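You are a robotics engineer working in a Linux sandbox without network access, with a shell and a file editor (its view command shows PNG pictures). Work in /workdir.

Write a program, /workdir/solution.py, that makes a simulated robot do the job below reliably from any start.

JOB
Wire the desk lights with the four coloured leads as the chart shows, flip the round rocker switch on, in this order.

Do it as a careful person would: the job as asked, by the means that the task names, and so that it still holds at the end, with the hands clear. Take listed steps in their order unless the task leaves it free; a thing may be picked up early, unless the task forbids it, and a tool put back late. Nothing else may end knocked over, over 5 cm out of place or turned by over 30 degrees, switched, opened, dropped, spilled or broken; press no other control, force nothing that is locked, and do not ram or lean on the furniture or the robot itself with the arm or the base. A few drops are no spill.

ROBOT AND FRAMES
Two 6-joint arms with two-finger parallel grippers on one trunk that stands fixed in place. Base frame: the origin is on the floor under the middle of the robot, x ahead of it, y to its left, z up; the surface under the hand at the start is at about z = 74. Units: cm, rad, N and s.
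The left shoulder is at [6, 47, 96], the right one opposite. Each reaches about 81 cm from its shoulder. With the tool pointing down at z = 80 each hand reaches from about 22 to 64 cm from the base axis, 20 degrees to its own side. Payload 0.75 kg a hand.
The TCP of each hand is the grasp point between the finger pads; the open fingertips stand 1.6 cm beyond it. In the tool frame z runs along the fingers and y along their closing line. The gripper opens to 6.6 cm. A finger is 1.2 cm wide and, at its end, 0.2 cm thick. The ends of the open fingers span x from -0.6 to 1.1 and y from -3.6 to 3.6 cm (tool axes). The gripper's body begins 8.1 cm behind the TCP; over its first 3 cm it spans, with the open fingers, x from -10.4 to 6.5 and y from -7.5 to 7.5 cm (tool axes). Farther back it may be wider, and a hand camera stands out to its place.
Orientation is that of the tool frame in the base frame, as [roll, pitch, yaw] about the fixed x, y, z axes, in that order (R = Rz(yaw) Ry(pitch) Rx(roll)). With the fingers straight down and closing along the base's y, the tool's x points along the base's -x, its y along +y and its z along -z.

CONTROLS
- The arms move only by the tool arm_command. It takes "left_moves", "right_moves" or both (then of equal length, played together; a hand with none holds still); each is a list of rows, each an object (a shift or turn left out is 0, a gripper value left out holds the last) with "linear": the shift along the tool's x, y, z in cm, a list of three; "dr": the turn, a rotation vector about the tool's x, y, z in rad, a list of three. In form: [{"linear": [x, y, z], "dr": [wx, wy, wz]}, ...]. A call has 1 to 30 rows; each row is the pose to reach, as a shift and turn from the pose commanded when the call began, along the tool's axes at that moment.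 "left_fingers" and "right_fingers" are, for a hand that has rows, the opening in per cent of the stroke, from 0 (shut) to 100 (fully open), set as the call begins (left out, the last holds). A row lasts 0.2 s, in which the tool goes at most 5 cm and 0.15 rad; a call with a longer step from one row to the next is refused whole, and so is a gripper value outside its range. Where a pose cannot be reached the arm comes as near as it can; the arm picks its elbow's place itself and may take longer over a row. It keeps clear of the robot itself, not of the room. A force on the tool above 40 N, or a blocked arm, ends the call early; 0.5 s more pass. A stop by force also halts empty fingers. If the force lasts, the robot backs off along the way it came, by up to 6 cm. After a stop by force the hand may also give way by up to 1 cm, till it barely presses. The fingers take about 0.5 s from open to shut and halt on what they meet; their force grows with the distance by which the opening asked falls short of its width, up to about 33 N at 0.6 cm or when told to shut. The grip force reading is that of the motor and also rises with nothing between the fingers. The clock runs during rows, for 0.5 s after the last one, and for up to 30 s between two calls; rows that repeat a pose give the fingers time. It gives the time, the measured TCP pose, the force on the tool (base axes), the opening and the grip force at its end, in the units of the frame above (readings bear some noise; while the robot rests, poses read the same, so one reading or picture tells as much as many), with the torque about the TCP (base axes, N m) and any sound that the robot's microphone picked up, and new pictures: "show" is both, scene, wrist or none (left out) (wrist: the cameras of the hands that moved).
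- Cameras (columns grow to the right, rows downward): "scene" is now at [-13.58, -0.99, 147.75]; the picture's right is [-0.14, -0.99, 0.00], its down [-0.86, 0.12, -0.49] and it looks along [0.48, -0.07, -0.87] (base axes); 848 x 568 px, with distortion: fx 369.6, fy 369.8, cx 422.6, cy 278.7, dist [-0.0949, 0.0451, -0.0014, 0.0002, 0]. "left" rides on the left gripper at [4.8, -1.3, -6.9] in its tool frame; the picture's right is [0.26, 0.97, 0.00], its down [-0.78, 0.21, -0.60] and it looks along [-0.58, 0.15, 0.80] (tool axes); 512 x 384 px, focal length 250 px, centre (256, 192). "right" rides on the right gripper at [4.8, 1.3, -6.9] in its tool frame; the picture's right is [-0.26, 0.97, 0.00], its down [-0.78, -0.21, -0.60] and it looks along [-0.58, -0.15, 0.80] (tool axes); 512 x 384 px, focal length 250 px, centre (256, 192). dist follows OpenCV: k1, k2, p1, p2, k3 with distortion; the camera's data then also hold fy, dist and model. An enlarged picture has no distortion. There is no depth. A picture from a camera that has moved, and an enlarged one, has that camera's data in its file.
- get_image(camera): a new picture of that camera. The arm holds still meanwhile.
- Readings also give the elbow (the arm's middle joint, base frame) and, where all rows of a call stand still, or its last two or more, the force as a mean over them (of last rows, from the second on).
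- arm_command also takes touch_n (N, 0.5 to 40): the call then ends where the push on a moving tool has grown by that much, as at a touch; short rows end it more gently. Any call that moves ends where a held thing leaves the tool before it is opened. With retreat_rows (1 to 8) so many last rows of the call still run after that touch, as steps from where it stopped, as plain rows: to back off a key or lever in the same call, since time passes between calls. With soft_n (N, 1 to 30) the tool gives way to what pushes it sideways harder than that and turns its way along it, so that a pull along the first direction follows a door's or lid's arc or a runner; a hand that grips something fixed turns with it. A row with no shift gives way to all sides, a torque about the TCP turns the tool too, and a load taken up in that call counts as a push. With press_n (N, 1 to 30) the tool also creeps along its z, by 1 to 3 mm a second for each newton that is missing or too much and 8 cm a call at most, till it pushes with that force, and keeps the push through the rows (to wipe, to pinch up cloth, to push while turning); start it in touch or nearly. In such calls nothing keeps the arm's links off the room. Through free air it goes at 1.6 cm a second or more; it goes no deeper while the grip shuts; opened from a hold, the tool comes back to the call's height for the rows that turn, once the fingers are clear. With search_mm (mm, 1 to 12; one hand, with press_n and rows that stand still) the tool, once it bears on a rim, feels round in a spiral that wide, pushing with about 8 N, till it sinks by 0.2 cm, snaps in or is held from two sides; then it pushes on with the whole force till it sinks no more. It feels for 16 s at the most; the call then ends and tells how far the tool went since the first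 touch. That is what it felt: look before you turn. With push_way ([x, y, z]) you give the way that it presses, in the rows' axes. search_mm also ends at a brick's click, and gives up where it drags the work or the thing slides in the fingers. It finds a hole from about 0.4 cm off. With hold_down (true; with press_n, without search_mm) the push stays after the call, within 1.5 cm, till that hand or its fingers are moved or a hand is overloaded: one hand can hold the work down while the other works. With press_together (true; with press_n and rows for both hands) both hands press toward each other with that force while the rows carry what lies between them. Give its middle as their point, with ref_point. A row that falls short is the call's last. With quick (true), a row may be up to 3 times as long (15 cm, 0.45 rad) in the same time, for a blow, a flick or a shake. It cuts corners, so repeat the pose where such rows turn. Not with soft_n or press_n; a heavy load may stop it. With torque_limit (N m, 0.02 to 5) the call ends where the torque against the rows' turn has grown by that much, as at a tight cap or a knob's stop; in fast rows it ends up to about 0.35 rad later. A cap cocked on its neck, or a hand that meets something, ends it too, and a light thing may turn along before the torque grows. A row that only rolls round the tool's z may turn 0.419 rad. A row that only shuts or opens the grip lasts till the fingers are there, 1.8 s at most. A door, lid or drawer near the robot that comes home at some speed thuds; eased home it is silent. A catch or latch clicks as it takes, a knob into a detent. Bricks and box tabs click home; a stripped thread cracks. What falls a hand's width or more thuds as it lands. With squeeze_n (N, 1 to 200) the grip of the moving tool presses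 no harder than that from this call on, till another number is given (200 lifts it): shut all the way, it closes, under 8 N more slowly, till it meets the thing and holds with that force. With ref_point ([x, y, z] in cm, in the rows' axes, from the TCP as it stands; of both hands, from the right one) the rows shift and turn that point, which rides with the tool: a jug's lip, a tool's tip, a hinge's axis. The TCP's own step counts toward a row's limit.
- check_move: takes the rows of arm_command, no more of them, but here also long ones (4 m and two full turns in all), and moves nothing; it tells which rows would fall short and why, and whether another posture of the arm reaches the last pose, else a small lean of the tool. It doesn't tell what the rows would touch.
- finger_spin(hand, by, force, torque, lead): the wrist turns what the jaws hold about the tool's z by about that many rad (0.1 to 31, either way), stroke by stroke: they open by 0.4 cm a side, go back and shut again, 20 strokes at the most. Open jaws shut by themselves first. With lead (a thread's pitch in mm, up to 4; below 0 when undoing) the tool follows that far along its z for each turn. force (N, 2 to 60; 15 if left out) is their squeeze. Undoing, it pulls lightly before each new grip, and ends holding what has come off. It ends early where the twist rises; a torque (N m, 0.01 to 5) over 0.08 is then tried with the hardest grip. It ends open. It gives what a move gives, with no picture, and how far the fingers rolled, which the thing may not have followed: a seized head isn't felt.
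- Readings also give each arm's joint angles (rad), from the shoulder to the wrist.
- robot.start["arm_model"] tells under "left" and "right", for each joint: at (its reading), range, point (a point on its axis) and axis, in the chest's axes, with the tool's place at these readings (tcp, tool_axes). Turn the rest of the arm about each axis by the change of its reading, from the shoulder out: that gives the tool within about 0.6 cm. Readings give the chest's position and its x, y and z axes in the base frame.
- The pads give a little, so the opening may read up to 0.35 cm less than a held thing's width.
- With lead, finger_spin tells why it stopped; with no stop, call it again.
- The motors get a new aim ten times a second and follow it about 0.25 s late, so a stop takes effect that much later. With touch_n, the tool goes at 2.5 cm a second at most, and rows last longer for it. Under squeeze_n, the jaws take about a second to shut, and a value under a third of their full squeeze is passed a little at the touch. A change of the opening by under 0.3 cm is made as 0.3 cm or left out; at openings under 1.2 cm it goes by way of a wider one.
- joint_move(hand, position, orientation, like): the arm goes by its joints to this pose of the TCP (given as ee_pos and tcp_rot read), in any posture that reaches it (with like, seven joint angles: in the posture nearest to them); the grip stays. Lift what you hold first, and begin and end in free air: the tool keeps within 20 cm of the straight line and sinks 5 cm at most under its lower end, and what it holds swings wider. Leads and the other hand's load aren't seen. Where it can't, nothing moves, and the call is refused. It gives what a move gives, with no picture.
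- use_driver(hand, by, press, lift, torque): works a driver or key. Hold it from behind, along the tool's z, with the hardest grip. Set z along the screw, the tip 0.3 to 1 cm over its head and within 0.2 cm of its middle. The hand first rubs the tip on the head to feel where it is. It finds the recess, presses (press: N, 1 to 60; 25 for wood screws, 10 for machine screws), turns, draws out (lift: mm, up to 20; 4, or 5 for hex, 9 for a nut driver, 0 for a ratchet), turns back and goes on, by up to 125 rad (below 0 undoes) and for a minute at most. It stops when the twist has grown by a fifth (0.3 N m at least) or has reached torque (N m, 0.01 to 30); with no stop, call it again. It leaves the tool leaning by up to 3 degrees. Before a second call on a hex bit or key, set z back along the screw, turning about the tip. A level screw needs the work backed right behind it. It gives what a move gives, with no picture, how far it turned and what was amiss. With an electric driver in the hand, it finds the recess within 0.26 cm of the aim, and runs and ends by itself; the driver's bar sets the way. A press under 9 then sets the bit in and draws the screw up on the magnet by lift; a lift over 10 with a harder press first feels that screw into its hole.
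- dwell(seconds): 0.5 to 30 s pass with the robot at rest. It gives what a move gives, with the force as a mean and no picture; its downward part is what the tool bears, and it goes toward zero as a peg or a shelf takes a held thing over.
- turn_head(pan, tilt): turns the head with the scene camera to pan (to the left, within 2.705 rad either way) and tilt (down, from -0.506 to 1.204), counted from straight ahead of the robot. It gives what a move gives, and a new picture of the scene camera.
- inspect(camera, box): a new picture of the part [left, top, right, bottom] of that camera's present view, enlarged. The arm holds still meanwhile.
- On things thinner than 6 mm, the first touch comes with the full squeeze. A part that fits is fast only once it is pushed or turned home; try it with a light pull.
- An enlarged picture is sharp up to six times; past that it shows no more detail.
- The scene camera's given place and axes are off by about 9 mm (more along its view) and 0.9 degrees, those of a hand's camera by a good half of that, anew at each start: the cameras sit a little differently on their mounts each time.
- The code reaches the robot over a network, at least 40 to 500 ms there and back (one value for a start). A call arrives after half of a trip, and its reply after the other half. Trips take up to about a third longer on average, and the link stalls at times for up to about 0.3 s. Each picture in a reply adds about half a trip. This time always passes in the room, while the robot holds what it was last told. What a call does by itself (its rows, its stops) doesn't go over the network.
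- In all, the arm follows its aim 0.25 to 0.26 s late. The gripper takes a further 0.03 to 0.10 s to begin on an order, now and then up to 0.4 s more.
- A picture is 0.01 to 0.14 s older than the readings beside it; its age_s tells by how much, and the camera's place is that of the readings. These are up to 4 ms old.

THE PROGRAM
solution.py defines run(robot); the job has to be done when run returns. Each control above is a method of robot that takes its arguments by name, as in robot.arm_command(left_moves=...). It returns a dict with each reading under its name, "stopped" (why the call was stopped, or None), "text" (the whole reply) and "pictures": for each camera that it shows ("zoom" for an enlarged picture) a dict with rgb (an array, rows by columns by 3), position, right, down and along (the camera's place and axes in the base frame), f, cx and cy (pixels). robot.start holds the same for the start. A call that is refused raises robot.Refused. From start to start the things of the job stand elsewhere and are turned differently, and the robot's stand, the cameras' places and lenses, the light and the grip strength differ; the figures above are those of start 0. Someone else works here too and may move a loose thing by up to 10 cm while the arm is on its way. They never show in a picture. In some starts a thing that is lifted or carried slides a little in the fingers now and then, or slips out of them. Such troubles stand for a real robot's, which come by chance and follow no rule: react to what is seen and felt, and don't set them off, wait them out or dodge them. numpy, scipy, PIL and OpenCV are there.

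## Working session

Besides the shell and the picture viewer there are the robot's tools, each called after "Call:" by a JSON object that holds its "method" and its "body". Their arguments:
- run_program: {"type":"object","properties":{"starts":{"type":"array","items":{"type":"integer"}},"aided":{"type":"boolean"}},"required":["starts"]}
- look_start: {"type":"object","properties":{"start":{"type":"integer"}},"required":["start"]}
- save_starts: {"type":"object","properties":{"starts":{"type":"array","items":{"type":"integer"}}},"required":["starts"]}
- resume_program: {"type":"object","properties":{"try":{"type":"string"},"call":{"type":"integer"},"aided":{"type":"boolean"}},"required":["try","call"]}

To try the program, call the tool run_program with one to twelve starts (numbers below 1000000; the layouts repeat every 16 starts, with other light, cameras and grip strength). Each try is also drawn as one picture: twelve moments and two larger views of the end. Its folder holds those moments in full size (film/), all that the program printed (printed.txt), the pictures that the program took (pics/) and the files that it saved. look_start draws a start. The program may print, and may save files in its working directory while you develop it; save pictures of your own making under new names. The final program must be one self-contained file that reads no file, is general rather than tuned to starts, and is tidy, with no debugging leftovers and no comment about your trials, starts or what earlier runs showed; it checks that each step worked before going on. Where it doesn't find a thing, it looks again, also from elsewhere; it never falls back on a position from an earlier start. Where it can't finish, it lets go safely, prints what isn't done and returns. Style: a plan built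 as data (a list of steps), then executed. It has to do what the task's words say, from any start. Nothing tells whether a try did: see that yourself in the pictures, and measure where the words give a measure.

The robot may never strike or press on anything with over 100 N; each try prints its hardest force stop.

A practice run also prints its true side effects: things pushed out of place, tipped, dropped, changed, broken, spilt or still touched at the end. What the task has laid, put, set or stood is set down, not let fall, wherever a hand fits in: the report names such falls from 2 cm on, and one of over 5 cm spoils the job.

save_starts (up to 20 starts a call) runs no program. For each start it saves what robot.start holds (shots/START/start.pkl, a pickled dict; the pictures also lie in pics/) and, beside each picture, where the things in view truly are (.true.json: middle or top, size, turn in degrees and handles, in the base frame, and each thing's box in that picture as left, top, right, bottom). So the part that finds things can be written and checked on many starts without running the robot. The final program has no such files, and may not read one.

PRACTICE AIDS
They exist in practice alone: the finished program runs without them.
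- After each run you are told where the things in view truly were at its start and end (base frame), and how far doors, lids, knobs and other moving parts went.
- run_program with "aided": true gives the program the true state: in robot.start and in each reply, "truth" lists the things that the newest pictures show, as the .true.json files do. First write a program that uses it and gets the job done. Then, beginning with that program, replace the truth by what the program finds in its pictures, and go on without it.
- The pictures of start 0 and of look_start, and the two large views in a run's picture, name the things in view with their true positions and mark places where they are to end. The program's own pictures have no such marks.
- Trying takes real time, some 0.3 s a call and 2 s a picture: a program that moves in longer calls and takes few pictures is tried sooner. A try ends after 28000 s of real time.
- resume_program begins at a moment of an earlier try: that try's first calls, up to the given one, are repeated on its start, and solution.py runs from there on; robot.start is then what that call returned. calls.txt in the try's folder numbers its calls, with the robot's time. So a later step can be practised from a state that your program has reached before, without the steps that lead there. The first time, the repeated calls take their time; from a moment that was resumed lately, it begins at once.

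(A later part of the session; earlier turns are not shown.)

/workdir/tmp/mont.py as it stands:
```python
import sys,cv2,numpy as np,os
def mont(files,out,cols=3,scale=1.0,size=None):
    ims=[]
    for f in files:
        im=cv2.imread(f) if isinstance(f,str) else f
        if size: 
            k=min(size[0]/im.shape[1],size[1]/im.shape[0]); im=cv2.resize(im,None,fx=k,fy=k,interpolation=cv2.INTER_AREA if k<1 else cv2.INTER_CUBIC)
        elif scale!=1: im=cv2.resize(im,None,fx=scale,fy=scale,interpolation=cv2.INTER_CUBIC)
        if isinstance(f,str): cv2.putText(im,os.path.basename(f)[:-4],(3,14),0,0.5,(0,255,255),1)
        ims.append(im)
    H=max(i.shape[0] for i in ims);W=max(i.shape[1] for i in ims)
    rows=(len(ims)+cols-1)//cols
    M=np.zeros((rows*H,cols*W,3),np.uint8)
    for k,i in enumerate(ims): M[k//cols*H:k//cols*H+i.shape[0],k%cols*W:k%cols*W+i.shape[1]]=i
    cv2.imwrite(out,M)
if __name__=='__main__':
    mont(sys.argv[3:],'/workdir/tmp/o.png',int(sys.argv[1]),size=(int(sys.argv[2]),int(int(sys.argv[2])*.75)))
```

```bash
cd /workdir && cat src/e_socket.py src/f_plug.py src/g_panel.py
```

```text
# --------------------------------------------------------------------------- sockets

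def socket_scores(flat, step):
    """How much each pixel of a head-on picture looks like a dark hole in a lighter rim."""
    flat = cv2.GaussianBlur(flat.astype(np.float32), (0, 0), 0.025 / step)
    inside = cv2.dilate(flat, disc(0.2 / step))
    rims = []
    reach = round(0.45 / step)
    for angle in np.linspace(0, 2 * math.pi, 16, endpoint=False):
        spoke = np.zeros((2 * reach + 1,) * 2, np.uint8)
        ends = [tuple(int(round(reach + r / step * t)) for t in (math.cos(angle), math.sin(angle)))
                for r in (0.28, 0.42)]
        rims.append(cv2.dilate(flat, cv2.line(spoke, *ends, 1), borderType=cv2.BORDER_REPLICATE))
    rim = np.min(rims, axis=0)
    return (rim - inside) / (rim + 10)


def socket_candidates(view, middle, normal, half_sizes, least=0.12):
    """(point, score) of all that looks like a socket on an upright plane."""
    step = 0.03
    grid = plane_grid(middle, np.cross(UP, normal), UP, half_sizes, step)
    score = socket_scores(view.flatten(view.grey, grid), step)
    count, label = cv2.connectedComponents(cv2.dilate((score > least).astype(np.uint8), disc(3)))
    found = []
    for k in range(1, count):
        best = score[label == k].max()
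        found.append((grid[(label == k) & (score > 0.6 * best)].mean(0), best))
    return found


def find_socket_row(views):
    """(rough place, view, pixel) of the sockets, from left to right."""
    level = np.array([0, 0, DESK_GUESS + SOCKET_HEIGHT])
    found = []
    for view in views:
        for point, score in socket_candidates(view, view.middle(level), AHEAD, (21, 17)):
            found.append((score, view, view.project(point)))
    spots = []
    for _, view, pixel in sorted(found, key=lambda f: -f[0]):
        point = view.on_plane(pixel, level)
        if all(np.linalg.norm(point - spot[0]) > 1.0 for spot in spots):
            spots.append((point, view, pixel))
    best = []
    for (a, *_), (b, *_) in itertools.combinations(spots, 2):
        normal = np.cross(unit(a - b), UP)
        row = [s for s in spots if abs((s[0] - a) @ normal) < 0.35]
        if abs(normal[0]) > 0.85 and len(row) > len(best):
            best = row
    return sorted(best, key=lambda s: -s[0][1])


def place_socket(scout, pixel, views):
    """Where a socket seen in the scene is, from all the hands' views that show it, or None."""
    point = scout.on_plane(pixel, (DESK_GUESS + SOCKET_HEIGHT) * UP)
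    origins, rays = [scout.place], [scout.ray(pixel)]
    for view in views:
        if view.camera != "scene" and view.shows(point, 15) and unit(point - view.place)[0] > 0.4:
            found = socket_candidates(view, point, AHEAD, (1.8, 1.8), 0.15)
            if found:
                origins.append(view.place)
                rays.append(unit(max(found, key=lambda f: f[1])[0] - view.place))
    while len(rays) > 2:
        point = meet(np.array(origins), np.array(rays))
        misses = np.linalg.norm(np.cross(point - origins, rays), axis=1)
        if misses.max() < 0.12:
            return point
        worst = 1 + misses[1:].argmax()
        del origins[worst], rays[worst]
    return None


def place_socket_row(row, views):
    """The sockets' places on one straight line, and the way into them."""
    places = [place_socket(scout, pixel, views) for _, scout, pixel in row]
    known = np.array([p for p in places if p is not None])
    if len(known) < SOCKET_COUNT / 2:
        raise Trouble("the hands' cameras saw too few of the sockets")
    middle = known.mean(0)
    along = np.linalg.svd(known - middle)[2][0]
    inward = unit(np.cross(along * np.sign(along[1]), UP))
    sights = np.array([scout.on_plane(pixel, middle, inward) for _, scout, pixel in row])
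    return middle + np.outer((sights - middle) @ along, along), inward


# --------------------------------------------------------------------------- plugs

@dataclass
class Plug:
    """The middle of a plug's body and its axes: x toward the barrel, z up."""
    colour: str
    place: np.ndarray
    axes: np.ndarray
    fit: float = 0.0

    @property
    def heading(self):
        return math.atan2(self.axes[1, 0], self.axes[0, 0])

    def point(self, ahead):
        return self.place + ahead * self.axes[:, 0]

    def box(self, along, across, up):
        """The corners of a box given by its ranges in the plug's own axes."""
        return self.place + np.array(list(itertools.product(along, across, up))) @ self.axes.T


def plug_parts():
    """Points on the hulls of a plug's body, its relief and its barrel."""
    signs = np.array(list(itertools.product((-1, 1), repeat=3)))
    ways = unit(np.array(list(itertools.product((0, 1), repeat=3))[1:], float))
    body = signs[:, None] * (np.array([PLUG_LENGTH, PLUG_WIDTH, PLUG_WIDTH]) / 2 + PLUG_ROUNDING * (ways - 1))
    angles = np.linspace(0, 2 * math.pi, 12, endpoint=False)

    def ring(x, radius):
        return np.c_[np.full(12, x), radius * np.cos(angles), radius * np.sin(angles)]

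    end = PLUG_LENGTH / 2
    return (body.reshape(-1, 3), np.r_[ring(-end, 0.45), ring(-end - RELIEF, 0.31)],
            np.r_[ring(end, 0.27), ring(end + BARREL - 0.1, 0.25)])


PLUG_PARTS = plug_parts()


def plug_hulls(view, place, axes):
    return [view.project(place + part @ axes.T) for part in PLUG_PARTS]


def outside_hull(corners, pixels):
    """How far pixels lie outside the hull of some corners."""
    hull = corners[cv2.convexHull(corners.astype(np.float32), returnPoints=False).ravel()]
    edges = np.roll(hull, -1, 0) - hull
    normals = np.c_[edges[:, 1], -edges[:, 0]] / np.maximum(np.linalg.norm(edges, axis=1), 1e-9)[:, None]
    return (pixels @ normals.T - (hull * normals).sum(1)).max(1)


def colour_evidence(view, colour):
    """1 where a view shows the colour, 0 where something may hide it, else -1."""
    hiding = np.any([mask for name, mask in view.masks.items() if name != colour], axis=0) | view.hidden
    own = cv2.morphologyEx(view.masks[colour].astype(np.uint8), cv2.MORPH_CLOSE, disc(1.5)) > 0
    return np.where(own, 1, np.where(cv2.dilate(hiding.astype(np.uint8), disc(2)), 0, -1)).astype(np.float32)


def match_plug(view, colour, evidence, near, headings):
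    """The plug lying flat near a point that best explains a view's colours."""
    scale, half, slack = 10, 42, 12
    shrink = scale / view.scale(near)
    origin = view.project(near)
    patch = cv2.warpAffine(evidence, np.c_[shrink * np.eye(2), half + slack - shrink * origin],
                           (2 * (half + slack) + 1,) * 2)
    best = Plug(colour, near, np.eye(3), -1)
    for heading in headings:
        body, relief, barrel = ((h - origin) * shrink + half for h in plug_hulls(view, near, rot_z(heading)))
        shape = fill_hull(fill_hull(np.zeros((2 * half + 1,) * 2, np.float32), relief, 2), body, 1)
        weights = fill_hull(-cv2.dilate(fill_hull(np.zeros_like(shape), body, 1), disc(4)), barrel, -2)
        weights = np.where(shape > 0, shape, weights)
        scores = cv2.matchTemplate(patch, weights, cv2.TM_CCORR) / np.abs(weights).sum()
        _, score, _, where = cv2.minMaxLoc(scores)
        if score > best.fit:
            place = view.on_plane(origin + (np.array(where) - slack) / shrink, near)
            best = Plug(colour, place, rot_z(heading), score)
    return best


def plugs_in_view(view, colour, level, wanted):
    """All that looks like a plug of a colour with its middle at a level, where wanted(point) holds."""
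    evidence = colour_evidence(view, colour)
    solid = cv2.morphologyEx((evidence > 0).astype(np.uint8), cv2.MORPH_CLOSE, disc(2))
    depth = cv2.distanceTransform(solid, cv2.DIST_L2, 3)
    found = []
    for _ in range(14):
        _, thickness, _, pixel = cv2.minMaxLoc(depth)
        near = view.on_plane(pixel, level * UP)
        scale = view.scale(near)
        if thickness < 0.34 * scale or scale <= 0:
            break
        cv2.circle(depth, pixel, round(max(thickness * 1.3, 0.9 * scale)), 0, -1)
        if wanted(near) and thickness < 1.9 * scale:
            found.append(match_plug(view, colour, evidence, near, np.radians(np.arange(0, 360, 10))))
    return found


def distinct(plugs):
    """The best-fitting plugs that don't lie in each other's place."""
    kept = []
    for plug in sorted(plugs, key=lambda p: -p.fit):
        spine = np.array([plug.point(t) for t in (-0.8, 0, 0.8)])
        if all(np.linalg.norm(spine - other.point(t), axis=1).min() > 0.9 for other in kept for t in (-0.8, 0, 0.8)):
            kept.append(plug)
    return kept


def colour_edge(view, colour):
    """The pixels along which a colour borders on its background."""
    evidence = colour_evidence(view, colour)
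    own = (evidence > 0).astype(np.uint8)
    contours = [c[:, 0] for c in cv2.findContours(own, cv2.RETR_EXTERNAL, cv2.CHAIN_APPROX_NONE)[0]]
    edge = np.concatenate(contours) if contours else np.zeros((0, 2), int)
    doubtful = cv2.dilate(np.pad(evidence[1:-1, 1:-1] == 0, 1, constant_values=True).astype(np.uint8), disc(1))
    return edge[doubtful[edge[:, 1], edge[:, 0]] == 0].astype(float)


def refine_plug(plug, views, spread):
    """Fits a plug's outline to its colour's edges.

    spread tells how far it may shift along and turn about each of its own axes."""
    spread = np.array(spread, float)
    edges = [(view, colour_edge(view, plug.colour)) for view in views if view.shows(plug.place)]

    def posed(x):
        return plug.place + plug.axes @ (x[:3] * spread[:3]), plug.axes @ turn(x[3:] * spread[3:])

    def gaps(x, view, pixels):
        body, relief, _ = plug_hulls(view, *posed(x))
        return (np.minimum(outside_hull(body, pixels), outside_hull(relief, pixels)) + 0.5) / view.scale(plug.place)

    def misses(x, chosen, noise):
        gap = np.concatenate([gaps(x, view, pixels) for view, pixels in chosen]) / noise
        return np.r_[0.5 * gap / (1 + gap ** 2) ** 0.35, x]

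    x, share = np.zeros(6), 0.0
    for reach in (0.5, 0.2, 0.1):
        chosen = [(view, edge[np.abs(gaps(x, view, edge)) < reach]) for view, edge in edges]
        chosen = [(view, pixels[::max(1, round(view.scale(plug.place) / 12))]) for view, pixels in chosen]
        if sum(len(pixels) for _, pixels in chosen) < 20:
            return Plug(plug.colour, plug.place, plug.axes, 0.0)
        x = least_squares(misses, x, args=(chosen, reach / 5), max_nfev=12).x
    place, axes = posed(x)
    for view, _ in edges:
        evidence = colour_evidence(view, plug.colour)[view.region(place + PLUG_PARTS[0] @ axes.T)]
        share += (evidence > 0).sum() / max(1, (evidence != 0).sum()) / len(edges)
    return Plug(plug.colour, place, axes, share)


def landing_for(view, plug, attempt):
    """How far behind a plug's middle the fingers can come down, and whether a cable lies over its front."""
    outline = view.region(plug.place + PLUG_PARTS[0] @ plug.axes.T) | view.region(
        plug.place + PLUG_PARTS[1] @ plug.axes.T)
    own = cv2.dilate(outline.astype(np.uint8), disc(0.12 * view.scale(plug.place))) > 0
    busy = np.any(list(view.masks.values()), axis=0) & ~own

    def load(along, across):
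        return (busy & view.region(plug.box(along, across, (-0.6, 0.6)))).sum() / view.scale(plug.place) ** 2

    costs = {back: 0.03 * abs(back) + sum(load((-back - 0.7, -back + 0.6), (side, 1.4 * side)) for side in (1, -1))
             for back in (0, -0.5, 0.6, 1.2, 1.8, 2.4, 3.0, 3.6)}
    ranked = sorted(costs, key=costs.get)
    covered = load((-0.3, PLUG_LENGTH / 2 + BARREL), (-1.2, 1.2)) > 0.15
    return ranked[attempt // 2 % 3], covered


# --------------------------------------------------------------------------- chart and switch

def chart_colours(view, point):
    """The colours of the chart's plug symbols from left to right, or None.

    The chart draws the sockets in the order in which they stand."""
    names = list(view.masks)
    labels = sum((k + 1) * view.masks[name].astype(int) for k, name in enumerate(names))
    scale, votes = view.scale(point), []
    for row in labels:
        runs = [(label, len(list(run))) for label, run in itertools.groupby(row.tolist())]
        colours = tuple(names[label - 1] for label, length in runs if label and 0.25 < length / scale < 2)
        if sorted(colours) == sorted(2 * names):
            votes.append(colours)
    best = max(set(votes), key=votes.count, default=None)
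    return best if votes.count(best) > 0.6 * scale else None


def find_rocker(view, middle, inward, half_sizes):
    """The middle of the round rocker on a level plane and the way to its ON side, or None."""
    step, left = 0.05, np.cross(UP, inward)
    grid = plane_grid(middle, left, inward, half_sizes, step)
    flat = view.flatten(view.grey, grid).astype(np.float32)
    reach = round(1.7 / step)
    radius = np.hypot(*np.mgrid[-reach:reach + 1, -reach:reach + 1]) * step
    pattern = np.clip((radius - ROCKER_RADIUS) / step, 0, 1).astype(np.float32)
    contrast = cv2.matchTemplate(flat, pattern, cv2.TM_CCOEFF_NORMED)
    _, score, _, (column, row) = cv2.minMaxLoc(contrast)
    if score < 0.75:
        return None
    centre = grid[row + reach, column + reach]
    label_lengths = {}
    for side in (1, -1):
        label = view.flatten(view.grey, plane_grid(centre + 2.75 * side * left, left, inward, (1.25, 0.5), step))
        ink = np.flatnonzero(label.min(0) < 0.65 * np.median(label))
        label_lengths[side] = np.ptp(ink) if len(ink) else math.inf
    return centre, min(label_lengths, key=label_lengths.get) * left       # "ON" is shorter than "OFF"
```

```bash
cd /workdir && cat src/d_calib.py; cat tmp/dev.py tmp/trace.py tmp/sl.sh tmp/lib.py; ls runs shots
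```

```text
# --------------------------------------------------------------------------- calibration

def finger_mask(views):
    """The fingers are what stays dark in all of a hand's pictures."""
    level = cv2.GaussianBlur(np.percentile([v.grey for v in views], 70, axis=0), (0, 0), 0.8)
    dark, bright = np.percentile(level[250:], 15), np.median(level[:80])
    return cv2.morphologyEx((level < (dark + bright) / 2).astype(np.uint8), cv2.MORPH_OPEN, disc(1))


def finger_corners(mask):
    """The pixels of the two open fingers' outermost tip corners, left one first."""
    corners = []
    for inward in (1, -1):
        half = (columns - mask.shape[1] / 2) * inward < 0
        reach = (0.6 * inward * columns - rows)[half]
        tip = reach >= reach.max() - 1
        corners.append([columns[half][tip].mean() + inward, rows[half][tip].mean() - 1])
    return np.array(corners)


def track_features(views, hidden):
    """Rows of (view, track, x, y) for features that show in several views."""
    sift, matcher = cv2.SIFT_create(1500, contrastThreshold=0.02), cv2.BFMatcher()
    spots, looks = [], []
    for view in views:
        free = 1 - cv2.dilate(hidden[view.camera], disc(4)) if view.camera in hidden else None
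        keys, look = sift.detectAndCompute(view.grey, free)
        spots.append((np.array([k.pt for k in keys]).reshape(-1, 2) - 0.25 - view.centre) / view.f)
        looks.append(np.sqrt(look / look.sum(1, keepdims=True)) if len(keys) > 10 else None)
    first = np.cumsum([0] + [len(s) for s in spots])
    links = []
    for i, j in itertools.combinations(range(len(views)), 2):
        if looks[i] is None or looks[j] is None or views[j].camera == "scene" == views[i].camera:
            continue
        pairs = np.array([(m.queryIdx, m.trainIdx) for m, n in matcher.knnMatch(looks[i], looks[j], k=2)
                          if m.distance < 0.72 * n.distance])
        if len(pairs) >= 10:
            good = cv2.findEssentialMat(spots[i][pairs[:, 0]], spots[j][pairs[:, 1]], np.eye(3),
                                        cv2.RANSAC, 0.999, 0.004)[1]
            if good is not None and good.sum() >= 10:
                links.append(pairs[good.ravel() > 0] + [first[i], first[j]])
    if not links:
        raise Trouble("the hands' pictures share no features")
    links = np.concatenate(links)
    graph = sparse.coo_matrix((np.ones(len(links)), links.T), shape=(first[-1],) * 2)
    track = connected_components(graph, directed=False)[1]
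    owner = np.repeat(np.arange(len(views)), np.diff(first))
    spots, rows = np.concatenate(spots), []
    for members in (np.flatnonzero(track == t) for t in np.flatnonzero(np.bincount(track) >= 3)):
        if len(set(owner[members])) == len(members):
            rows.append(np.c_[owner[members], np.full(len(members), len(rows)), spots[members]])
    return np.concatenate(rows)


def calibrate(arms, head, views):
    """Bundle adjustment for both arms' joint offsets and all three cameras' mounts.

    Returns the number of features that fit, for each camera."""
    hidden = {a.name: finger_mask([v for v in views if v.camera == a.name]) for a in arms}
    seen = track_features(views, hidden)
    which, track, spot = seen[:, 0].astype(int), seen[:, 1].astype(int), seen[:, 2:]
    focal = np.array([min(v.f, 700) for v in views])[which]
    sight = unit(np.einsum("nij,nj->ni", np.array([v.axes for v in views])[which],
                           np.c_[spot, np.ones(len(spot))]))
    origin = np.array([v.place for v in views])[which]
    points = np.array([meet(origin[track == t], sight[track == t]) for t in range(track.max() + 1)])
    points = np.clip(points, [35, -70, 65], [90, 70, 110])
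    guess = points.copy()
    plain = views[-1]
    corners = {a.name: (finger_corners(hidden[a.name]) - plain.centre) / plain.f for a in arms}
    count = len(views)
    arm_spread = [0.012, 0.01, 0.01, 0.05, 0.04, 0.05] + [0.5] * 3 + [0.008] * 3
    spread = np.r_[arm_spread, arm_spread, [0.8] * 3, [0.015] * 3,
                   np.concatenate([[0.08] * 3 + [0.003] * 3 if v.joints is not None else [0.01] * 3 + [1e-4] * 3
                                   for v in views])]
    state = np.zeros(30 + 6 * count)

    def cameras(x):
        by_name = {a.name: (a, x[12 * k:12 * k + 12]) for k, a in enumerate(arms)}
        poses = [head.camera(v.told, x[24:30]) if v.joints is None
                 else by_name[v.camera][0].camera(v.joints, by_name[v.camera][1]) for v in views]
        own = x[30:].reshape(-1, 6)
        return np.array([p for p, _ in poses]) + own[:, :3], turn(own[:, 3:]) @ np.array([a for _, a in poses])

    def finger_misses(x):
        misses = []
        for k, arm in enumerate(arms):
            tips = FINGER_CORNER * [[1, -1, 1], [1, 1, 1]] - arm.mount[0] - x[12 * k + 6:12 * k + 9]
            local = tips @ turn(x[12 * k + 9:12 * k + 12]) @ arm.mount[1]
            misses.append((local[:, :2] / local[:, 2:] - corners[arm.name]).ravel() * plain.f / 1.2)
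        return np.concatenate(misses)

    for sweep in range(24):
        places, axes = cameras(state)
        tips = finger_misses(state)
        chain, tip_slope = np.zeros((6 * count, 30)), np.zeros((len(tips), len(state) + points.size))
        for k in range(30):
            nudged = state + 1e-5 * (np.arange(len(state)) == k)
            p, a = cameras(nudged)
            chain[:, k] = np.c_[p - places, turn_vector(a @ axes.transpose(0, 2, 1))].ravel() / 1e-5
            tip_slope[:, k] = (finger_misses(nudged) - tips) / 1e-5
        offset = points[track] - places[which]
        local = np.einsum("nji,nj->ni", axes[which], offset)
        local[:, 2] = np.maximum(local[:, 2], 2)
        miss = (local[:, :2] / local[:, 2:] - spot) * focal[:, None]
        size = np.linalg.norm(miss, axis=1)
        noise = max(0.6, 12 * 0.72 ** sweep)
        weight = 1 / np.sqrt(noise ** 2 + size ** 2)
        slope = np.concatenate([np.tile(np.eye(2), (len(spot), 1, 1)),
                                -(local[:, :2] / local[:, 2:])[:, :, None]], 2)
        by_point = np.einsum("nij,nkj->nik", slope, axes[which]) * (focal * weight / local[:, 2])[:, None, None]
        by_camera = np.concatenate([-by_point, np.cross(by_point, offset[:, None, :])], 2)
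        matrix = sparse.vstack([sparse.hstack([
            blocks(by_camera, which, count) @ sparse.hstack([sparse.csr_matrix(chain), sparse.eye(6 * count)]),
            blocks(by_point, track, len(points))]), sparse.csr_matrix(tip_slope)]).tocsr()
        prior = np.r_[spread, np.full(points.size, 30.0)] ** -2
        gradient = (matrix.T @ np.r_[(miss * weight[:, None]).ravel(), tips]
                    + prior * np.r_[state, (points - guess).ravel()])
        damping = np.r_[np.zeros(len(state)), np.full(points.size, 0.01)]
        change = spsolve((matrix.T @ matrix + sparse.diags(prior + damping)).tocsc(), -gradient)
        state += change[:len(state)]
        points += change[len(state):].reshape(-1, 3)

    for k, arm in enumerate(arms):
        arm.errors = state[12 * k:12 * k + 12]
        arm.aim = arm.pose()
    head.errors = state[24:30]
    for view, place, axis in zip(views, *cameras(state)):
        view.place, view.axes = place, axis
    names = np.array([v.camera for v in views])[which]
    return {name: int(((names == name) & (size < 1.5)).sum()) for name in set(names.tolist())}


def blocks(values, index, count):
    """A sparse matrix with one block of values in each pair of rows."""
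    n, _, width = values.shape
    return sparse.bsr_matrix((values, index, np.arange(n + 1)), shape=(2 * n, width * count)).tocsr()




# ---- development harness
import pickle as _pk, os as _os, time as _time
np.set_printoptions(precision=2, suppress=True, linewidth=200)
REPLAY = None
class _Rec:
    def __init__(s, robot):
        s._r = robot; s.start = robot.start; s.Refused = robot.Refused; s.n = 0; s.old = []
        if REPLAY:
            with open(f'/workdir/runs/{REPLAY[0]}/calls.pkl', 'rb') as f: s.old = [_pk.load(f) for _ in range(REPLAY[1] + 1)]
            s.start = s._dec(s.old[0][2])
        s.f = open('calls.pkl', 'wb'); s._keep('start', {}, s.start)
        _os.makedirs('dbg', exist_ok=True)
    def _dec(s, r):
        return dict(r, pictures={c: dict(p, rgb=cv2.imdecode(p['rgb'], -1)) for c, p in r['pictures'].items()})
    def _keep(s, name, kw, r):
        d = dict(r); d['pictures'] = {c: dict(p, rgb=cv2.imencode('.png', p['rgb'])[1]) for c, p in (r.get('pictures') or {}).items()}
        _pk.dump((name, kw, d), s.f); s.f.flush()
    def __getattr__(s, name):
        def call(**kw):
            if s.n + 1 < len(s.old):
                assert s.old[s.n + 1][0] == name, (s.n + 1, name, s.old[s.n + 1][0])
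                r = s._dec(s.old[s.n + 1][2])
            else: r = getattr(s._r, name)(**kw)
            s.n += 1; s._keep(name, kw, r); s.t = r.get('time_s', getattr(s, 't', 0))
            if r.get('stopped'): print(f'   [call {s.n}] STOP', r['stopped'][:250])
            for l in r['text'].split('\n'):
                if 'out of reach' in l or 'sound' in l or 'heard' in l: print(f'   [call {s.n}]', l[:170])
            return r
        return call
def _d(x):
    if isinstance(x, Plug): return f'<{x.colour} {x.place} {np.degrees(x.heading):.0f} fit {x.fit:.2f}>'
    if isinstance(x, Arm): return x.name
    if isinstance(x, Survey): return f'{" ".join(map(_d, x.loose))} gaps ' + str({k: round(float(v), 2) for k, v in x.gaps.items()})
    if isinstance(x, (float, np.floating)): return f'{x:.2f}'
    if isinstance(x, (View, list)): return '..'
    return str(x)
_R = [None]
def _wrap(owner, name, pre=None, post=None):
    f = getattr(owner, name) if owner else globals()[name]
    def g(*a, **k):
        if pre: print(f'[{_R[0].n}]', name, pre(*a, **k))
        r = f(*a, **k)
        if post: print(f'[{_R[0].n}]  ', name, '->', post(r, *a, **k))
        return r
    if owner: setattr(owner, name, g)
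    else: globals()[name] = g
_args = lambda s, *a, **k: ' '.join(map(_d, a))
for _n in ('pick', 'insert', 'lay_down', 'plug_in', 'switch_on'): _wrap(Job, _n, _args)
_wrap(Job, 'survey', None, lambda r, *a: _d(r))
_wrap(Job, 'find_leads', None, lambda r, s, *a: (s.colours, s.order, s.sockets[[0, -1]].ravel()))
_wrap(None, 'calibrate', None, lambda r, *a: r)
_wrap(None, 'landing_for', None, lambda r, v, p, a: f'{_d(p)} {r}')
_wrap(Job, 'measure_hold', None, lambda r, s, arm: f'{s.held[arm].place} pitch {np.degrees(math.atan2(s.held[arm].axes[2, 0], -s.held[arm].axes[0, 0])):.1f}')
_wrap(Arm, 'grip', None, lambda r, s, o: f'{o} width {s.width()} miss {s.miss()}')
_wrap(Arm, 'press', lambda s, *a, **k: f'{k} miss {s.miss()} pose {np.degrees(s.aim[3:])}', lambda r, s, *a, **k: f"{s.heard()} went {s.reply.get(f'the {s.name} tool went since the first touch')} at {s.tool()[0]} t {s.reply['time_s']}")
_run = run
def run(robot):
    _R[0] = _Rec(robot); t = _time.time()
    import sys, traceback
    out = sys.stdout; sys.stdout = open('log.txt', 'w', buffering=1)
    try: _run(_R[0])
    except Exception: traceback.print_exc(file=sys.stdout)
    finally: sys.stdout = out
    L = open('log.txt').read().split('\n')
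    print(*[l[:150] for l in L if l.startswith(('Trying', 'Not done', 'The lights')) or 'Error' in l][-8:], f'real {_time.time() - t:.0f}', sep='\n')
#!/bin/bash
# short log
sed -e 's/; the commanded pose is now the measured one//; s/(the readings are from after the stop)//; s/stopped in row [0-9]* ([a-z]* hand): //; s/np\.//g; s/  */ /g' /workdir/runs/$1/log.txt | grep -v 'heard: snap\|grip -> 2.4\|it sank and bears\|plug_in . 0' | cut -c1-${2:-170}
import glob as _g, pickle, sys, os, time
for _f in sorted(_g.glob('/workdir/src/[a-z]_*.py')): exec(compile(open(_f).read(), _f, 'exec'))
np.set_printoptions(precision=2, suppress=True, linewidth=200)
sys.path.insert(0, '/workdir/tmp')
from mont import mont
def load(run):
    d = _g.glob(f'/workdir/runs/{run}*')[0] if not os.path.isdir(f'/workdir/runs/{run}') else f'/workdir/runs/{run}'
    out = []
    with open(d + '/calls.pkl', 'rb') as f:
        while True:
            try: out.append(pickle.load(f))
            except EOFError: break
    return out
def dec(r):
    r = dict(r); r['pictures'] = {c: dict(p, rgb=cv2.imdecode(p['rgb'], -1)) for c, p in r['pictures'].items()}
    return r
class Fake:
    def __init__(s, calls): s.start = dec(calls[0][2])
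def views_of(calls):
    """arms, head, list of (index, view) for all pictures taken"""
    robot = Fake(calls); arms = [Arm(robot, 'left'), Arm(robot, 'right')]; head = Head(robot); out = []
    for i, (name, kw, r) in enumerate(calls):
        if name in ('arm_command', 'joint_move', 'dwell'):
            for a in arms:
                if f'{a.name}_ee_pos' in r and (name == 'dwell' or kw.get('hand') == a.name or f'{a.name}_moves' in kw): a.reply = r
        if name == 'turn_head': head.plain = dec(r)['pictures']['scene']
        if name in ('inspect', 'get_image'):
            cam = kw['camera']; p = dec(r)['pictures']['zoom' if name == 'inspect' else cam]
            v = View(p, cam, None if cam == 'scene' else arms[cam == 'right'].joints()); v.index = i; v.reply = r
            v.width = None if cam == 'scene' else arms[cam == 'right'].width()
            out.append(v)
    return arms, head, out
def recam(arms, head, views):
    for v in views:
        v.place, v.axes = head.camera(v.told) if v.joints is None else arms[v.camera == 'right'].camera(v.joints)
def bgr(v): return cv2.cvtColor(v.rgb, cv2.COLOR_RGB2BGR)
def pt(p): return tuple(int(round(x)) for x in p)
def paint(views, hidden=None):
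    for cam in set(v.camera for v in views):
        vs=[v for v in views if v.camera==cam]; cast=colour_cast(vs)
        for v in vs: v.masks=colour_masks(v,cast); v.hidden=np.zeros(v.grey.shape,bool)
def draw(im, v, p, col=(255,255,255), k=1):
    for h in plug_hulls(v,p.place,p.axes):
        cv2.polylines(im,[cv2.convexHull(np.round(((h+.5)*k-.5)*8).astype(np.int32))],True,col,1,cv2.LINE_AA,shift=3)
    return im
def calibrated(run, n=24):
    calls=load(run); arms, head, V = views_of(calls); fn=f'/workdir/tmp/cal_{run}.pkl'
    if os.path.exists(fn): e=pickle.load(open(fn,'rb')); arms[0].errors,arms[1].errors,head.errors=e
    else: calibrate(arms, head, V[:n]); pickle.dump((arms[0].errors,arms[1].errors,head.errors),open(fn,'wb'))
    recam(arms,head,V)
    for cam in ('scene','left','right'):
        cast=colour_cast([v for v in V[:n] if v.camera==cam])
        for v in V:
            if v.camera==cam: v.masks=colour_masks(v,cast); v.hidden=np.zeros(v.grey.shape,bool); v.cast=cast
    return calls,arms,head,V
runs:
002_start1
003_start0
004_start0
004_start9
005_start0
006_start0
006_start11
006_start14
006_start2
006_start5
006_start9
007_start0
008_start0
009_start0
009_start9
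010_start3

shots:
0
1
10
11
12
13
14
15
2
3
4
5
6
7
8
9
```

```bash
cd /workdir && tmp/sl.sh 009_start0 190 | head -150; cat runs/009_start0/printed.txt | tail -5
```

```text
[57] calibrate -> {'right': 360, 'scene': 304, 'left': 380}
[66] survey -> <red [41.11 15.75 74.99] 20 fit 0.86> <red [42.95 9.6 75. ] 20 fit 0.85> <yellow [41.89 32.52 74.99] -30 fit 0.91> <yellow [38.29 27.17 74.99] -30 fit 0.90> <green [ 40.17 -24
[66] find_leads -> (('blue', 'blue', 'yellow', 'green', 'yellow', 'red', 'green', 'red'), [7, 5, 4, 2, 0, 1, 3, 6], array([ 47.84, 37.15, 76.64, 47.84, -31.89, 76.67]))
[69] survey -> <red [41.11 15.75 74.99] 20 fit 0.86> <red [43. 9.61 75. ] 20 fit 0.84> gaps {}
[69] pick left <red [43. 9.61 75. ] 20 fit 0.84> 0.35 0
[71] landing_for -> <red [42.98 9.61 74.99] 17 fit 0.96> (0, False_)
[74] grip -> 0 width 1.27 miss [-0.02 0.14 0.12]
[75] lay_down left <red [40.84 3. 75. ] 15 fit 0.00>
[85] survey -> <red [41.11 15.75 74.99] 20 fit 0.86> <red [40.86 2.96 75. ] 10 fit 0.85> gaps {}
[85] pick right <red [40.86 2.96 75. ] 10 fit 0.85> 0.35 0
[87] landing_for -> <red [40.79 2.88 75. ] 6 fit 0.96> (0, False_)
[93] grip -> 0 width 1.3 miss [-0.12 -0.12 -0.36]
[94] insert right 7
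[97] measure_hold -> [ 0.15 -0. 1.58] pitch 19.1
[99] press {'force': 22, 'search_mm': 4} miss [-0.02 -0.03 -0.02] pose [ 0. 19.11 0. ]
[100] press -> snap went [0.91, -0.08, 0.26] at [ 46.39 -31.86 78.49] t 139.1
[108] survey -> <red [40.43 9.4 75. ] 80 fit 0.89> gaps {7: -0.06}
[111] survey -> <red [40.43 9.4 75. ] 80 fit 0.89> gaps {7: -0.05}
[111] pick left <red [40.43 9.4 75. ] 80 fit 0.89> 0.44 0
[113] landing_for -> <red [40.42 9.38 74.99] 82 fit 0.96> (0, False_)
[117] grip -> 0 width 1.3 miss [ 0.05 -0. 0.11]
[118] insert left 5
[121] measure_hold -> [-0.06 0. 1.14] pitch 24.8
[123] press {'force': 22, 'search_mm': 4} miss [0.04 0.05 0.03] pose [ 0. 24.77 0. ]
 [call 124] STOP the force on the tool passed its limit at 40 N 
[124] press -> snap went [0.98, 0.08, 0.21] at [45.91 -1.67 77.86] t 179.0
[132] survey -> gaps {5: -0.12, 7: -0.03}
[135] survey -> <yellow [41.89 32.52 74.99] -30 fit 0.91> <yellow [38.29 27.17 74.99] -30 fit 0.90> gaps {}
[135] pick left <yellow [38.29 27.17 74.99] -30 fit 0.90> 0.17 0
[137] landing_for -> <yellow [38.33 27.15 74.98] -33 fit 0.96> (0, False_)
[142] grip -> 0 width 1.27 miss [-0.16 0.22 -0.15]
[143] insert left 4
[146] measure_hold -> [0.19 0. 1.34] pitch 9.6
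[150] press {'force': 22, 'search_mm': 4} miss [-0.07 0.12 -0.3 ] pose [0. 9.63 0. ]
[151] press -> went [0.05, 0.07, -1.1] at [45.56 4.04 78.27] t 224.1
[151] press {'force': 30, 'rows': 15} miss [0. 0. 0.] pose [-4.17 7.81 -0.75]
 [call 152] STOP the force on the tool passed its limit at 40 N 
[152] press -> went None at [45.58 3.08 77.94] t 226.1
[155] measure_hold -> [0.18 0. 1.39] pitch 8.0
[159] press {'force': 22, 'search_mm': 6} miss [-0.22 -0.17 -0.03] pose [0. 7.98 0. ]
 [call 160] STOP the force on the tool passed its limit at 40 N 
[160] press -> went [0.73, 0.11, 0.62] at [46.27 4.82 78.25] t 244.0
[160] press {'force': 30, 'rows': 15} miss [0. 0. 0.] pose [-3.45 3.03 2.48]
 [call 161] STOP the force on the tool passed its limit at 40 N 
[161] press -> snap went None at [46.68 4.69 78.09] t 245.7
[169] survey -> <yellow [42.02 31.8 74.99] 50 fit 0.85> gaps {4: -0.11}
[172] survey -> <yellow [42.02 31.8 74.99] 50 fit 0.85> gaps {4: -0.11}
[172] pick left <yellow [42.02 31.8 74.99] 50 fit 0.85> 0.35 0
[174] landing_for -> <yellow [42.07 31.72 74.97] 47 fit 0.96> (0, False_)
[180] grip -> 0 width 1.27 miss [-0.09 0.01 -0.14]
[181] insert left 2
[184] measure_hold -> [0.04 0. 1.39] pitch 21.2
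[185] press {'force': 22, 'search_mm': 4} miss [-0.02 -0.01 0.06] pose [ 0. 21.24 0. ]
[186] press -> snap went [0.86, 0.1, 0.07] at [46.07 19.07 77.94] t 283.4
[194] survey -> gaps {2: -0.07, 4: -0.1}
[197] survey -> <blue [40.55 -8.51 75. ] 20 fit 0.88> <blue [ 37.03 -24.84 75.02] -30 fit 0.71> gaps {}
[197] pick right <blue [40.55 -8.51 75. ] 20 fit 0.88> 0.35 0
[199] landing_for -> <blue [40.59 -8.53 75. ] 17 fit 0.96> (0, False_)
[202] grip -> 0 width 1.27 miss [-0.06 -0. -0.04]
[203] lay_down right <blue [28.84 -1.5 75.01] 0 fit 0.00>
[213] survey -> <blue [29.94 0.27 75. ] 40 fit 0.89> <blue [ 36.65 -24.85 75.02] -30 fit 0.77> gaps {}
[213] pick left <blue [29.94 0.27 75. ] 40 fit 0.89> 0.26 0
[215] landing_for -> <blue [29.7 0.39 75. ] 35 fit 0.97> (0, True_)
[221] grip -> 0 width 1.3 miss [ 0.02 0.13 -0.19]
[223] insert left 0
[226] measure_hold -> [-0.13 0. 1.28] pitch 21.8
[228] press {'force': 22, 'search_mm': 4} miss [-0.08 0.01 -0.02] pose [ 0. 17.51 0. ]
[229] press -> went [0.03, -0.36, -0.27] at [45.2 36.89 76.97] t 356.7
[229] press {'force': 30, 'rows': 15} miss [0. 0. 0.] pose [ 0.67 15.39 0.65]
 [call 230] STOP the force on the tool passed its limit at 40 N 
[230] press -> went None at [45.29 36.79 76.34] t 358.8
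[233] measure_hold -> [-0.11 0. 1.23] pitch 22.9
[235] press {'force': 22, 'search_mm': 6} miss [-0.03 -0.07 -0.02] pose [ 0. 18.42 0. ]
[236] press -> went [0.03, -0.75, -0.24] at [45.21 36.62 77.02] t 382.0
[236] press {'force': 30, 'rows': 15} miss [0. 0. 0.] pose [ 1.28 16.19 1. ]
 [call 237] STOP the force on the tool passed its limit at 40 N 
[237] press -> went None at [45.28 36.39 76.28] t 384.0
[240] measure_hold -> [-0.1 0. 1.21] pitch 22.9
[241] press {'force': 22, 'search_mm': 8} miss [-0.12 -0. -0.06] pose [ 0. 18.43 0. ]
[242] press -> snap went [0.81, -0.03, 0.07] at [46.06 37.1 77.8 ] t 393.1
[253] survey -> <blue [22.75 5.77 75. ] -150 fit 0.45> gaps {0: -0.13}
[259] survey -> <blue [22.75 5.77 75. ] -150 fit 0.45> gaps {0: -0.13}
[259] pick left <blue [22.75 5.77 75. ] -150 fit 0.45> 0.35 0
[262] landing_for -> <blue [21.73 5.45 75. ] 30 fit 0.87> (0, True_)
 [call 263] left hand out of reach, approached as far as the arm can: row 11 (row 11: the arm would meet the robot's body; short by 0.1 cm and 0.07 rad)
 [call 265] left hand out of reach, approached as far as the arm can: row 1 (row 1: the arm would meet the robot's body; short by 0.8 cm and 0.035 rad)
 [call 268] left hand out of reach, approached as far as the arm can: row 1 (row 1: the arm would meet the robot's body; short by 0.6 cm and 0.0 rad)
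[269] grip -> 0 width 0.0 miss [-0.75 -1.49 -2.77]
Trying to plug the blue lead into socket 2 from the left: the fingers did not close on the blue plug alone
 [call 272] left hand out of reach, approached as far as the arm can: row 6 (row 6: the arm is stretched; short by 0.6 cm and 0.0 rad)
[273] plug_in 1 1
[279] survey -> <blue [22.75 5.77 75. ] -150 fit 0.45> gaps {0: -0.13}
[279] pick left <blue [22.75 5.77 75. ] -150 fit 0.45> 0.35 1
[282] landing_for -> <blue [21.24 5.15 74.99] -150 fit 0.97> (0, False_)
[288] grip -> 0 width 1.3 miss [-0.25 -0.12 0.11]
[289] insert left 1
[293] measure_hold -> [-0.34 0. 1.66] pitch 21.4
[294] press {'force': 22, 'search_mm': 4} miss [-0.06 0.02 -0.01] pose [ 0. 21.42 0. ]
[295] press -> snap went [0.84, 0.08, 0.08] at [45.61 23.88 78.07] t 464.8
[303] survey -> gaps {0: -0.09, 1: -0.1}
[306] survey -> <green [ 38.07 -30.56 75.02] -20 fit 0.86> <green [ 40.11 -27.32 75.02] -20 fit 0.86> gaps {}
[306] pick right <green [ 40.11 -27.32 75.02] -20 fit 0.86> 0.35 0
[308] landing_for -> <green [ 40.06 -27.32 75. ] -19 fit 0.95> (-0.5, False_)
[312] grip -> 0 width 1.3 miss [ 0.1 0.12 -0.21]
[313] lay_down right <green [25.84 -7.5 75.01] 0 fit 0.00>
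 [call 315] right hand out of reach, approached as far as the arm can: row 1 (row 1: the arm would meet the robot's body; short by 0.8 cm and 0.0 rad)
[323] survey -> <green [ 29.74 -13.97 75.02] -30 fit 0.85> <green [ 36.48 -27.85 75.02] -60 fit 0.82> gaps {}
[323] pick left <green [ 29.74 -13.97 75.02] -30 fit 0.85> 0.52 0
[325] landing_for -> <green [ 29.59 -13.88 75.01] -27 fit 0.94> (0, True_)
[331] grip -> 0 width 1.3 miss [-0.11 0.33 -0.36]
 [call 332] left hand out of reach, approached as far as the arm can: row 5 (row 5: the arm would meet the robot's body; short by 0.8 cm and 0.0 rad)
[333] insert left 3
[336] measure_hold -> [0.37 0. 1.47] pitch 30.8
[339] press {'force': 22, 'search_mm': 4} miss [-0.06 0.04 -0.06] pose [ 0. 30.81 0. ]
[340] press -> snap went [0.98, -0.04, -0.22] at [46.12 14.35 78.15] t 526.5
[348] survey -> <green [ 35.01 -22.57 75.02] -70 fit 0.88> gaps {3: -0.11}
[351] survey -> <green [ 35.01 -22.57 75.02] -70 fit 0.88> gaps {3: -0.12}
[351] pick right <green [ 35.01 -22.57 75.02] -70 fit 0.88> 0.35 0
[353] landing_for -> <green [ 34.94 -22.53 75.01] -74 fit 0.93> (0, False_)
[356] grip -> 0 width 1.27 miss [ 0.03 0.16 -0. ]
[357] insert right 6
[360] measure_hold -> [ 0.03 -0. 1.32] pitch 20.6
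[361] press {'force': 22, 'search_mm': 4} miss [0.12 0.01 0.02] pose [ 0. 20.62 0. ]
[362] press -> snap went [0.9, -0.04, 0.13] at [ 46.19 -15.31 77.91] t 573.5
[370] survey -> gaps {3: -0.06, 6: -0.11}
[373] survey -> gaps {0: -0.08, 1: -0.1, 2: -0.07, 3: -0.07, 4: -0.06, 5: -0.06, 6: -0.12, 7: 0.06}
[373] switch_on 0
[380] press {'rows': 20} miss [-0.08 -0.04 -0.04] pose [-44.96 36. 0. ]
 [call 381] heard: click, click
[381] press -> click, click went None at [51.32 0.89 81.18] t 596.8
right_elbow: [0.9, -47.8, 126.2]
left joints allow a turn about the tool's z of: [2.967, -2.967]
chest position: [-0.02, 0.01, 96.02]
chest axes: [[1.0, 0.0, 0.0003], [0.0, 1.0, -0.0001], [-0.0003, 0.0001, 1.0]]
head pan, tilt: [-0.002, 0.848]
heard: click, click
stops so far: 6, the hardest at 40 N [51.34 1.77 79.05] (array([51.49, 1.57, 79.05]), array([ 0., -1., -0.])) (array([51.34, 1.77, 79.05]), array([ 0., -1., -0.])) [ 0.31 -0.7 0.48]
The lights are wired and switched on.
Trying to plug the blue lead into socket 2 from the left: the fingers did not close on the blue plug alone
The lights are wired and switched on.
real 864
```

```bash
cd /workdir && ls runs/009_start0 runs/009_start0/film; cat tmp/t8.py; cat tmp/tm.py; cat tmp/mont.py; ls shots/0 shots/0/pics
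```

```text
runs/009_start0:
calls.pkl
calls.txt
dbg
film
film.png
log.txt
pics
printed.txt
solution.py

runs/009_start0/film:
00_0s.png
01_23s.png
02_45s.png
03_80s.png
04_105s.png
05_139s.png
06_179s.png
07_244s.png
08_303s.png
09_402s.png
10_497s.png
11_604s.png
exec(open('/workdir/tmp/lib.py').read())
def moves(run,name):
    calls=load(run); robot=Fake(calls); a=Arm(robot,name); cmd=None; out=[]; prev=None
    for i,(n,kw,r) in enumerate(calls):
        if n=='joint_move' and kw['hand']==name:
            cmd=(np.array(kw['position']),Rotation.from_euler('xyz',kw['orientation']).as_matrix()); a.reply=r; prev=(a.inverse(*cmd),a.joints())
        if n=='arm_command' and f'{name}_moves' in kw:
            a.reply=r
            if r['stopped'] or 'press_n' in kw or 'out of reach' in r['text']: cmd=None
            if cmd is None: continue
            rows=[a.inverse(cmd[0]+cmd[1]@m.get('linear',[0,0,0]),cmd[1]@turn(m.get('dr',[0,0,0]))) for m in kw[f'{name}_moves']]
            m=kw[f'{name}_moves'][-1]; cmd=(cmd[0]+cmd[1]@m.get('linear',[0,0,0]),cmd[1]@turn(m.get('dr',[0,0,0])))
            q=a.joints(); seq=[prev[0]]+rows
            out.append(dict(i=i,d=wrap(rows[-1]-q),dq=q-prev[1],dc=rows[-1]-prev[0],last=seq[-1]-seq[max(0,len(seq)-3)],q=q,n=len(rows),z=a.reading()[0][2],grip=not kw[f'{name}_moves'][0]))
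            prev=(rows[-1],q)
    return out
if __name__=='__main__':
  np.set_printoptions(precision=1)
  for run in sys.argv[1:]:
    for name in('left','right'):
        M=[m for m in moves(run,name) if m['z']>76.5 and not m['grip']]
        print(run,name,len(M))
        for k in range(6):
            S=[m for m in M if abs(m['dq'][k])>.006 and np.sign(m['last'][k])==np.sign(m['dq'][k]) and abs(m['last'][k])>.001]
            A=np.array([[1,np.sign(m['dq'][k]),m['last'][k],(np.sin(m['q'][1])-.6)] for m in S]); b=np.array([m['d'][k] for m in S])*1000
            c=np.linalg.lstsq(A,b,rcond=None)[0]; print('  j',k,'sag,lag,speed,posture',c,'rms %.1f'%np.std(A@c-b),len(S))
  M=moves(sys.argv[1],'left')
  for m in M:
    if 135<m['i']<151 or 220<m['i']<229: print(m['i'],m['n'],'dcmd',m['dc']*1000,'dq',m['dq']*1000,'d',m['d']*1000)
exec(open('/workdir/tmp/lib.py').read())
import collections
calls=load(sys.argv[1]); T=collections.Counter();N=collections.Counter();R=collections.Counter()
L=[l.split() for l in open(f'runs/{sys.argv[1]}/calls.txt')]
t=0
for (n,kw,r),l in zip(calls[1:],L):
    k=n+(' press' if 'press_n' in kw else '')+(' '+kw['camera'] if 'camera' in kw else '')
    T[k]+=float(l[1])-t; t=float(l[1]); N[k]+=1; R[k]+=len(kw.get('left_moves',kw.get('right_moves',[])))*.2
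for k in T: print(k,N[k],round(T[k]),round(R[k]))
print(' '.join(f'{l[0]}:{l[2][:3]}:{float(l[1])-float(p[1]):.1f}' for p,l in zip(L[65:110],L[66:111])))
a=Arm(Fake(calls),'right'); print(a.joints(), calls[0][2]['right_joint angles'])
a.reply=calls[100][2]; print(a.joints(), a.reply['right_joint angles'])
import sys,cv2,numpy as np,os
def mont(files,out,cols=3,scale=1.0,size=None):
    ims=[]
    for f in files:
        im=cv2.imread(f) if isinstance(f,str) else f
        if size: 
            k=min(size[0]/im.shape[1],size[1]/im.shape[0]); im=cv2.resize(im,None,fx=k,fy=k,interpolation=cv2.INTER_AREA if k<1 else cv2.INTER_CUBIC)
        elif scale!=1: im=cv2.resize(im,None,fx=scale,fy=scale,interpolation=cv2.INTER_CUBIC)
        if isinstance(f,str): cv2.putText(im,os.path.basename(f)[:-4],(3,14),0,0.5,(0,255,255),1)
        ims.append(im)
    H=max(i.shape[0] for i in ims);W=max(i.shape[1] for i in ims)
    rows=(len(ims)+cols-1)//cols
    M=np.zeros((rows*H,cols*W,3),np.uint8)
    for k,i in enumerate(ims): M[k//cols*H:k//cols*H+i.shape[0],k%cols*W:k%cols*W+i.shape[1]]=i
    cv2.imwrite(out,M)
if __name__=='__main__':
    mont(sys.argv[3:],'/workdir/tmp/o.png',int(sys.argv[1]),size=(int(sys.argv[2]),int(int(sys.argv[2])*.75)))
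shots/0:
pics
start.pkl

shots/0/pics:
000_left.json
000_left.png
000_left.true.json
000_right.json
000_right.png
000_right.true.json
000_scene.json
000_scene.png
000_scene.true.json
```

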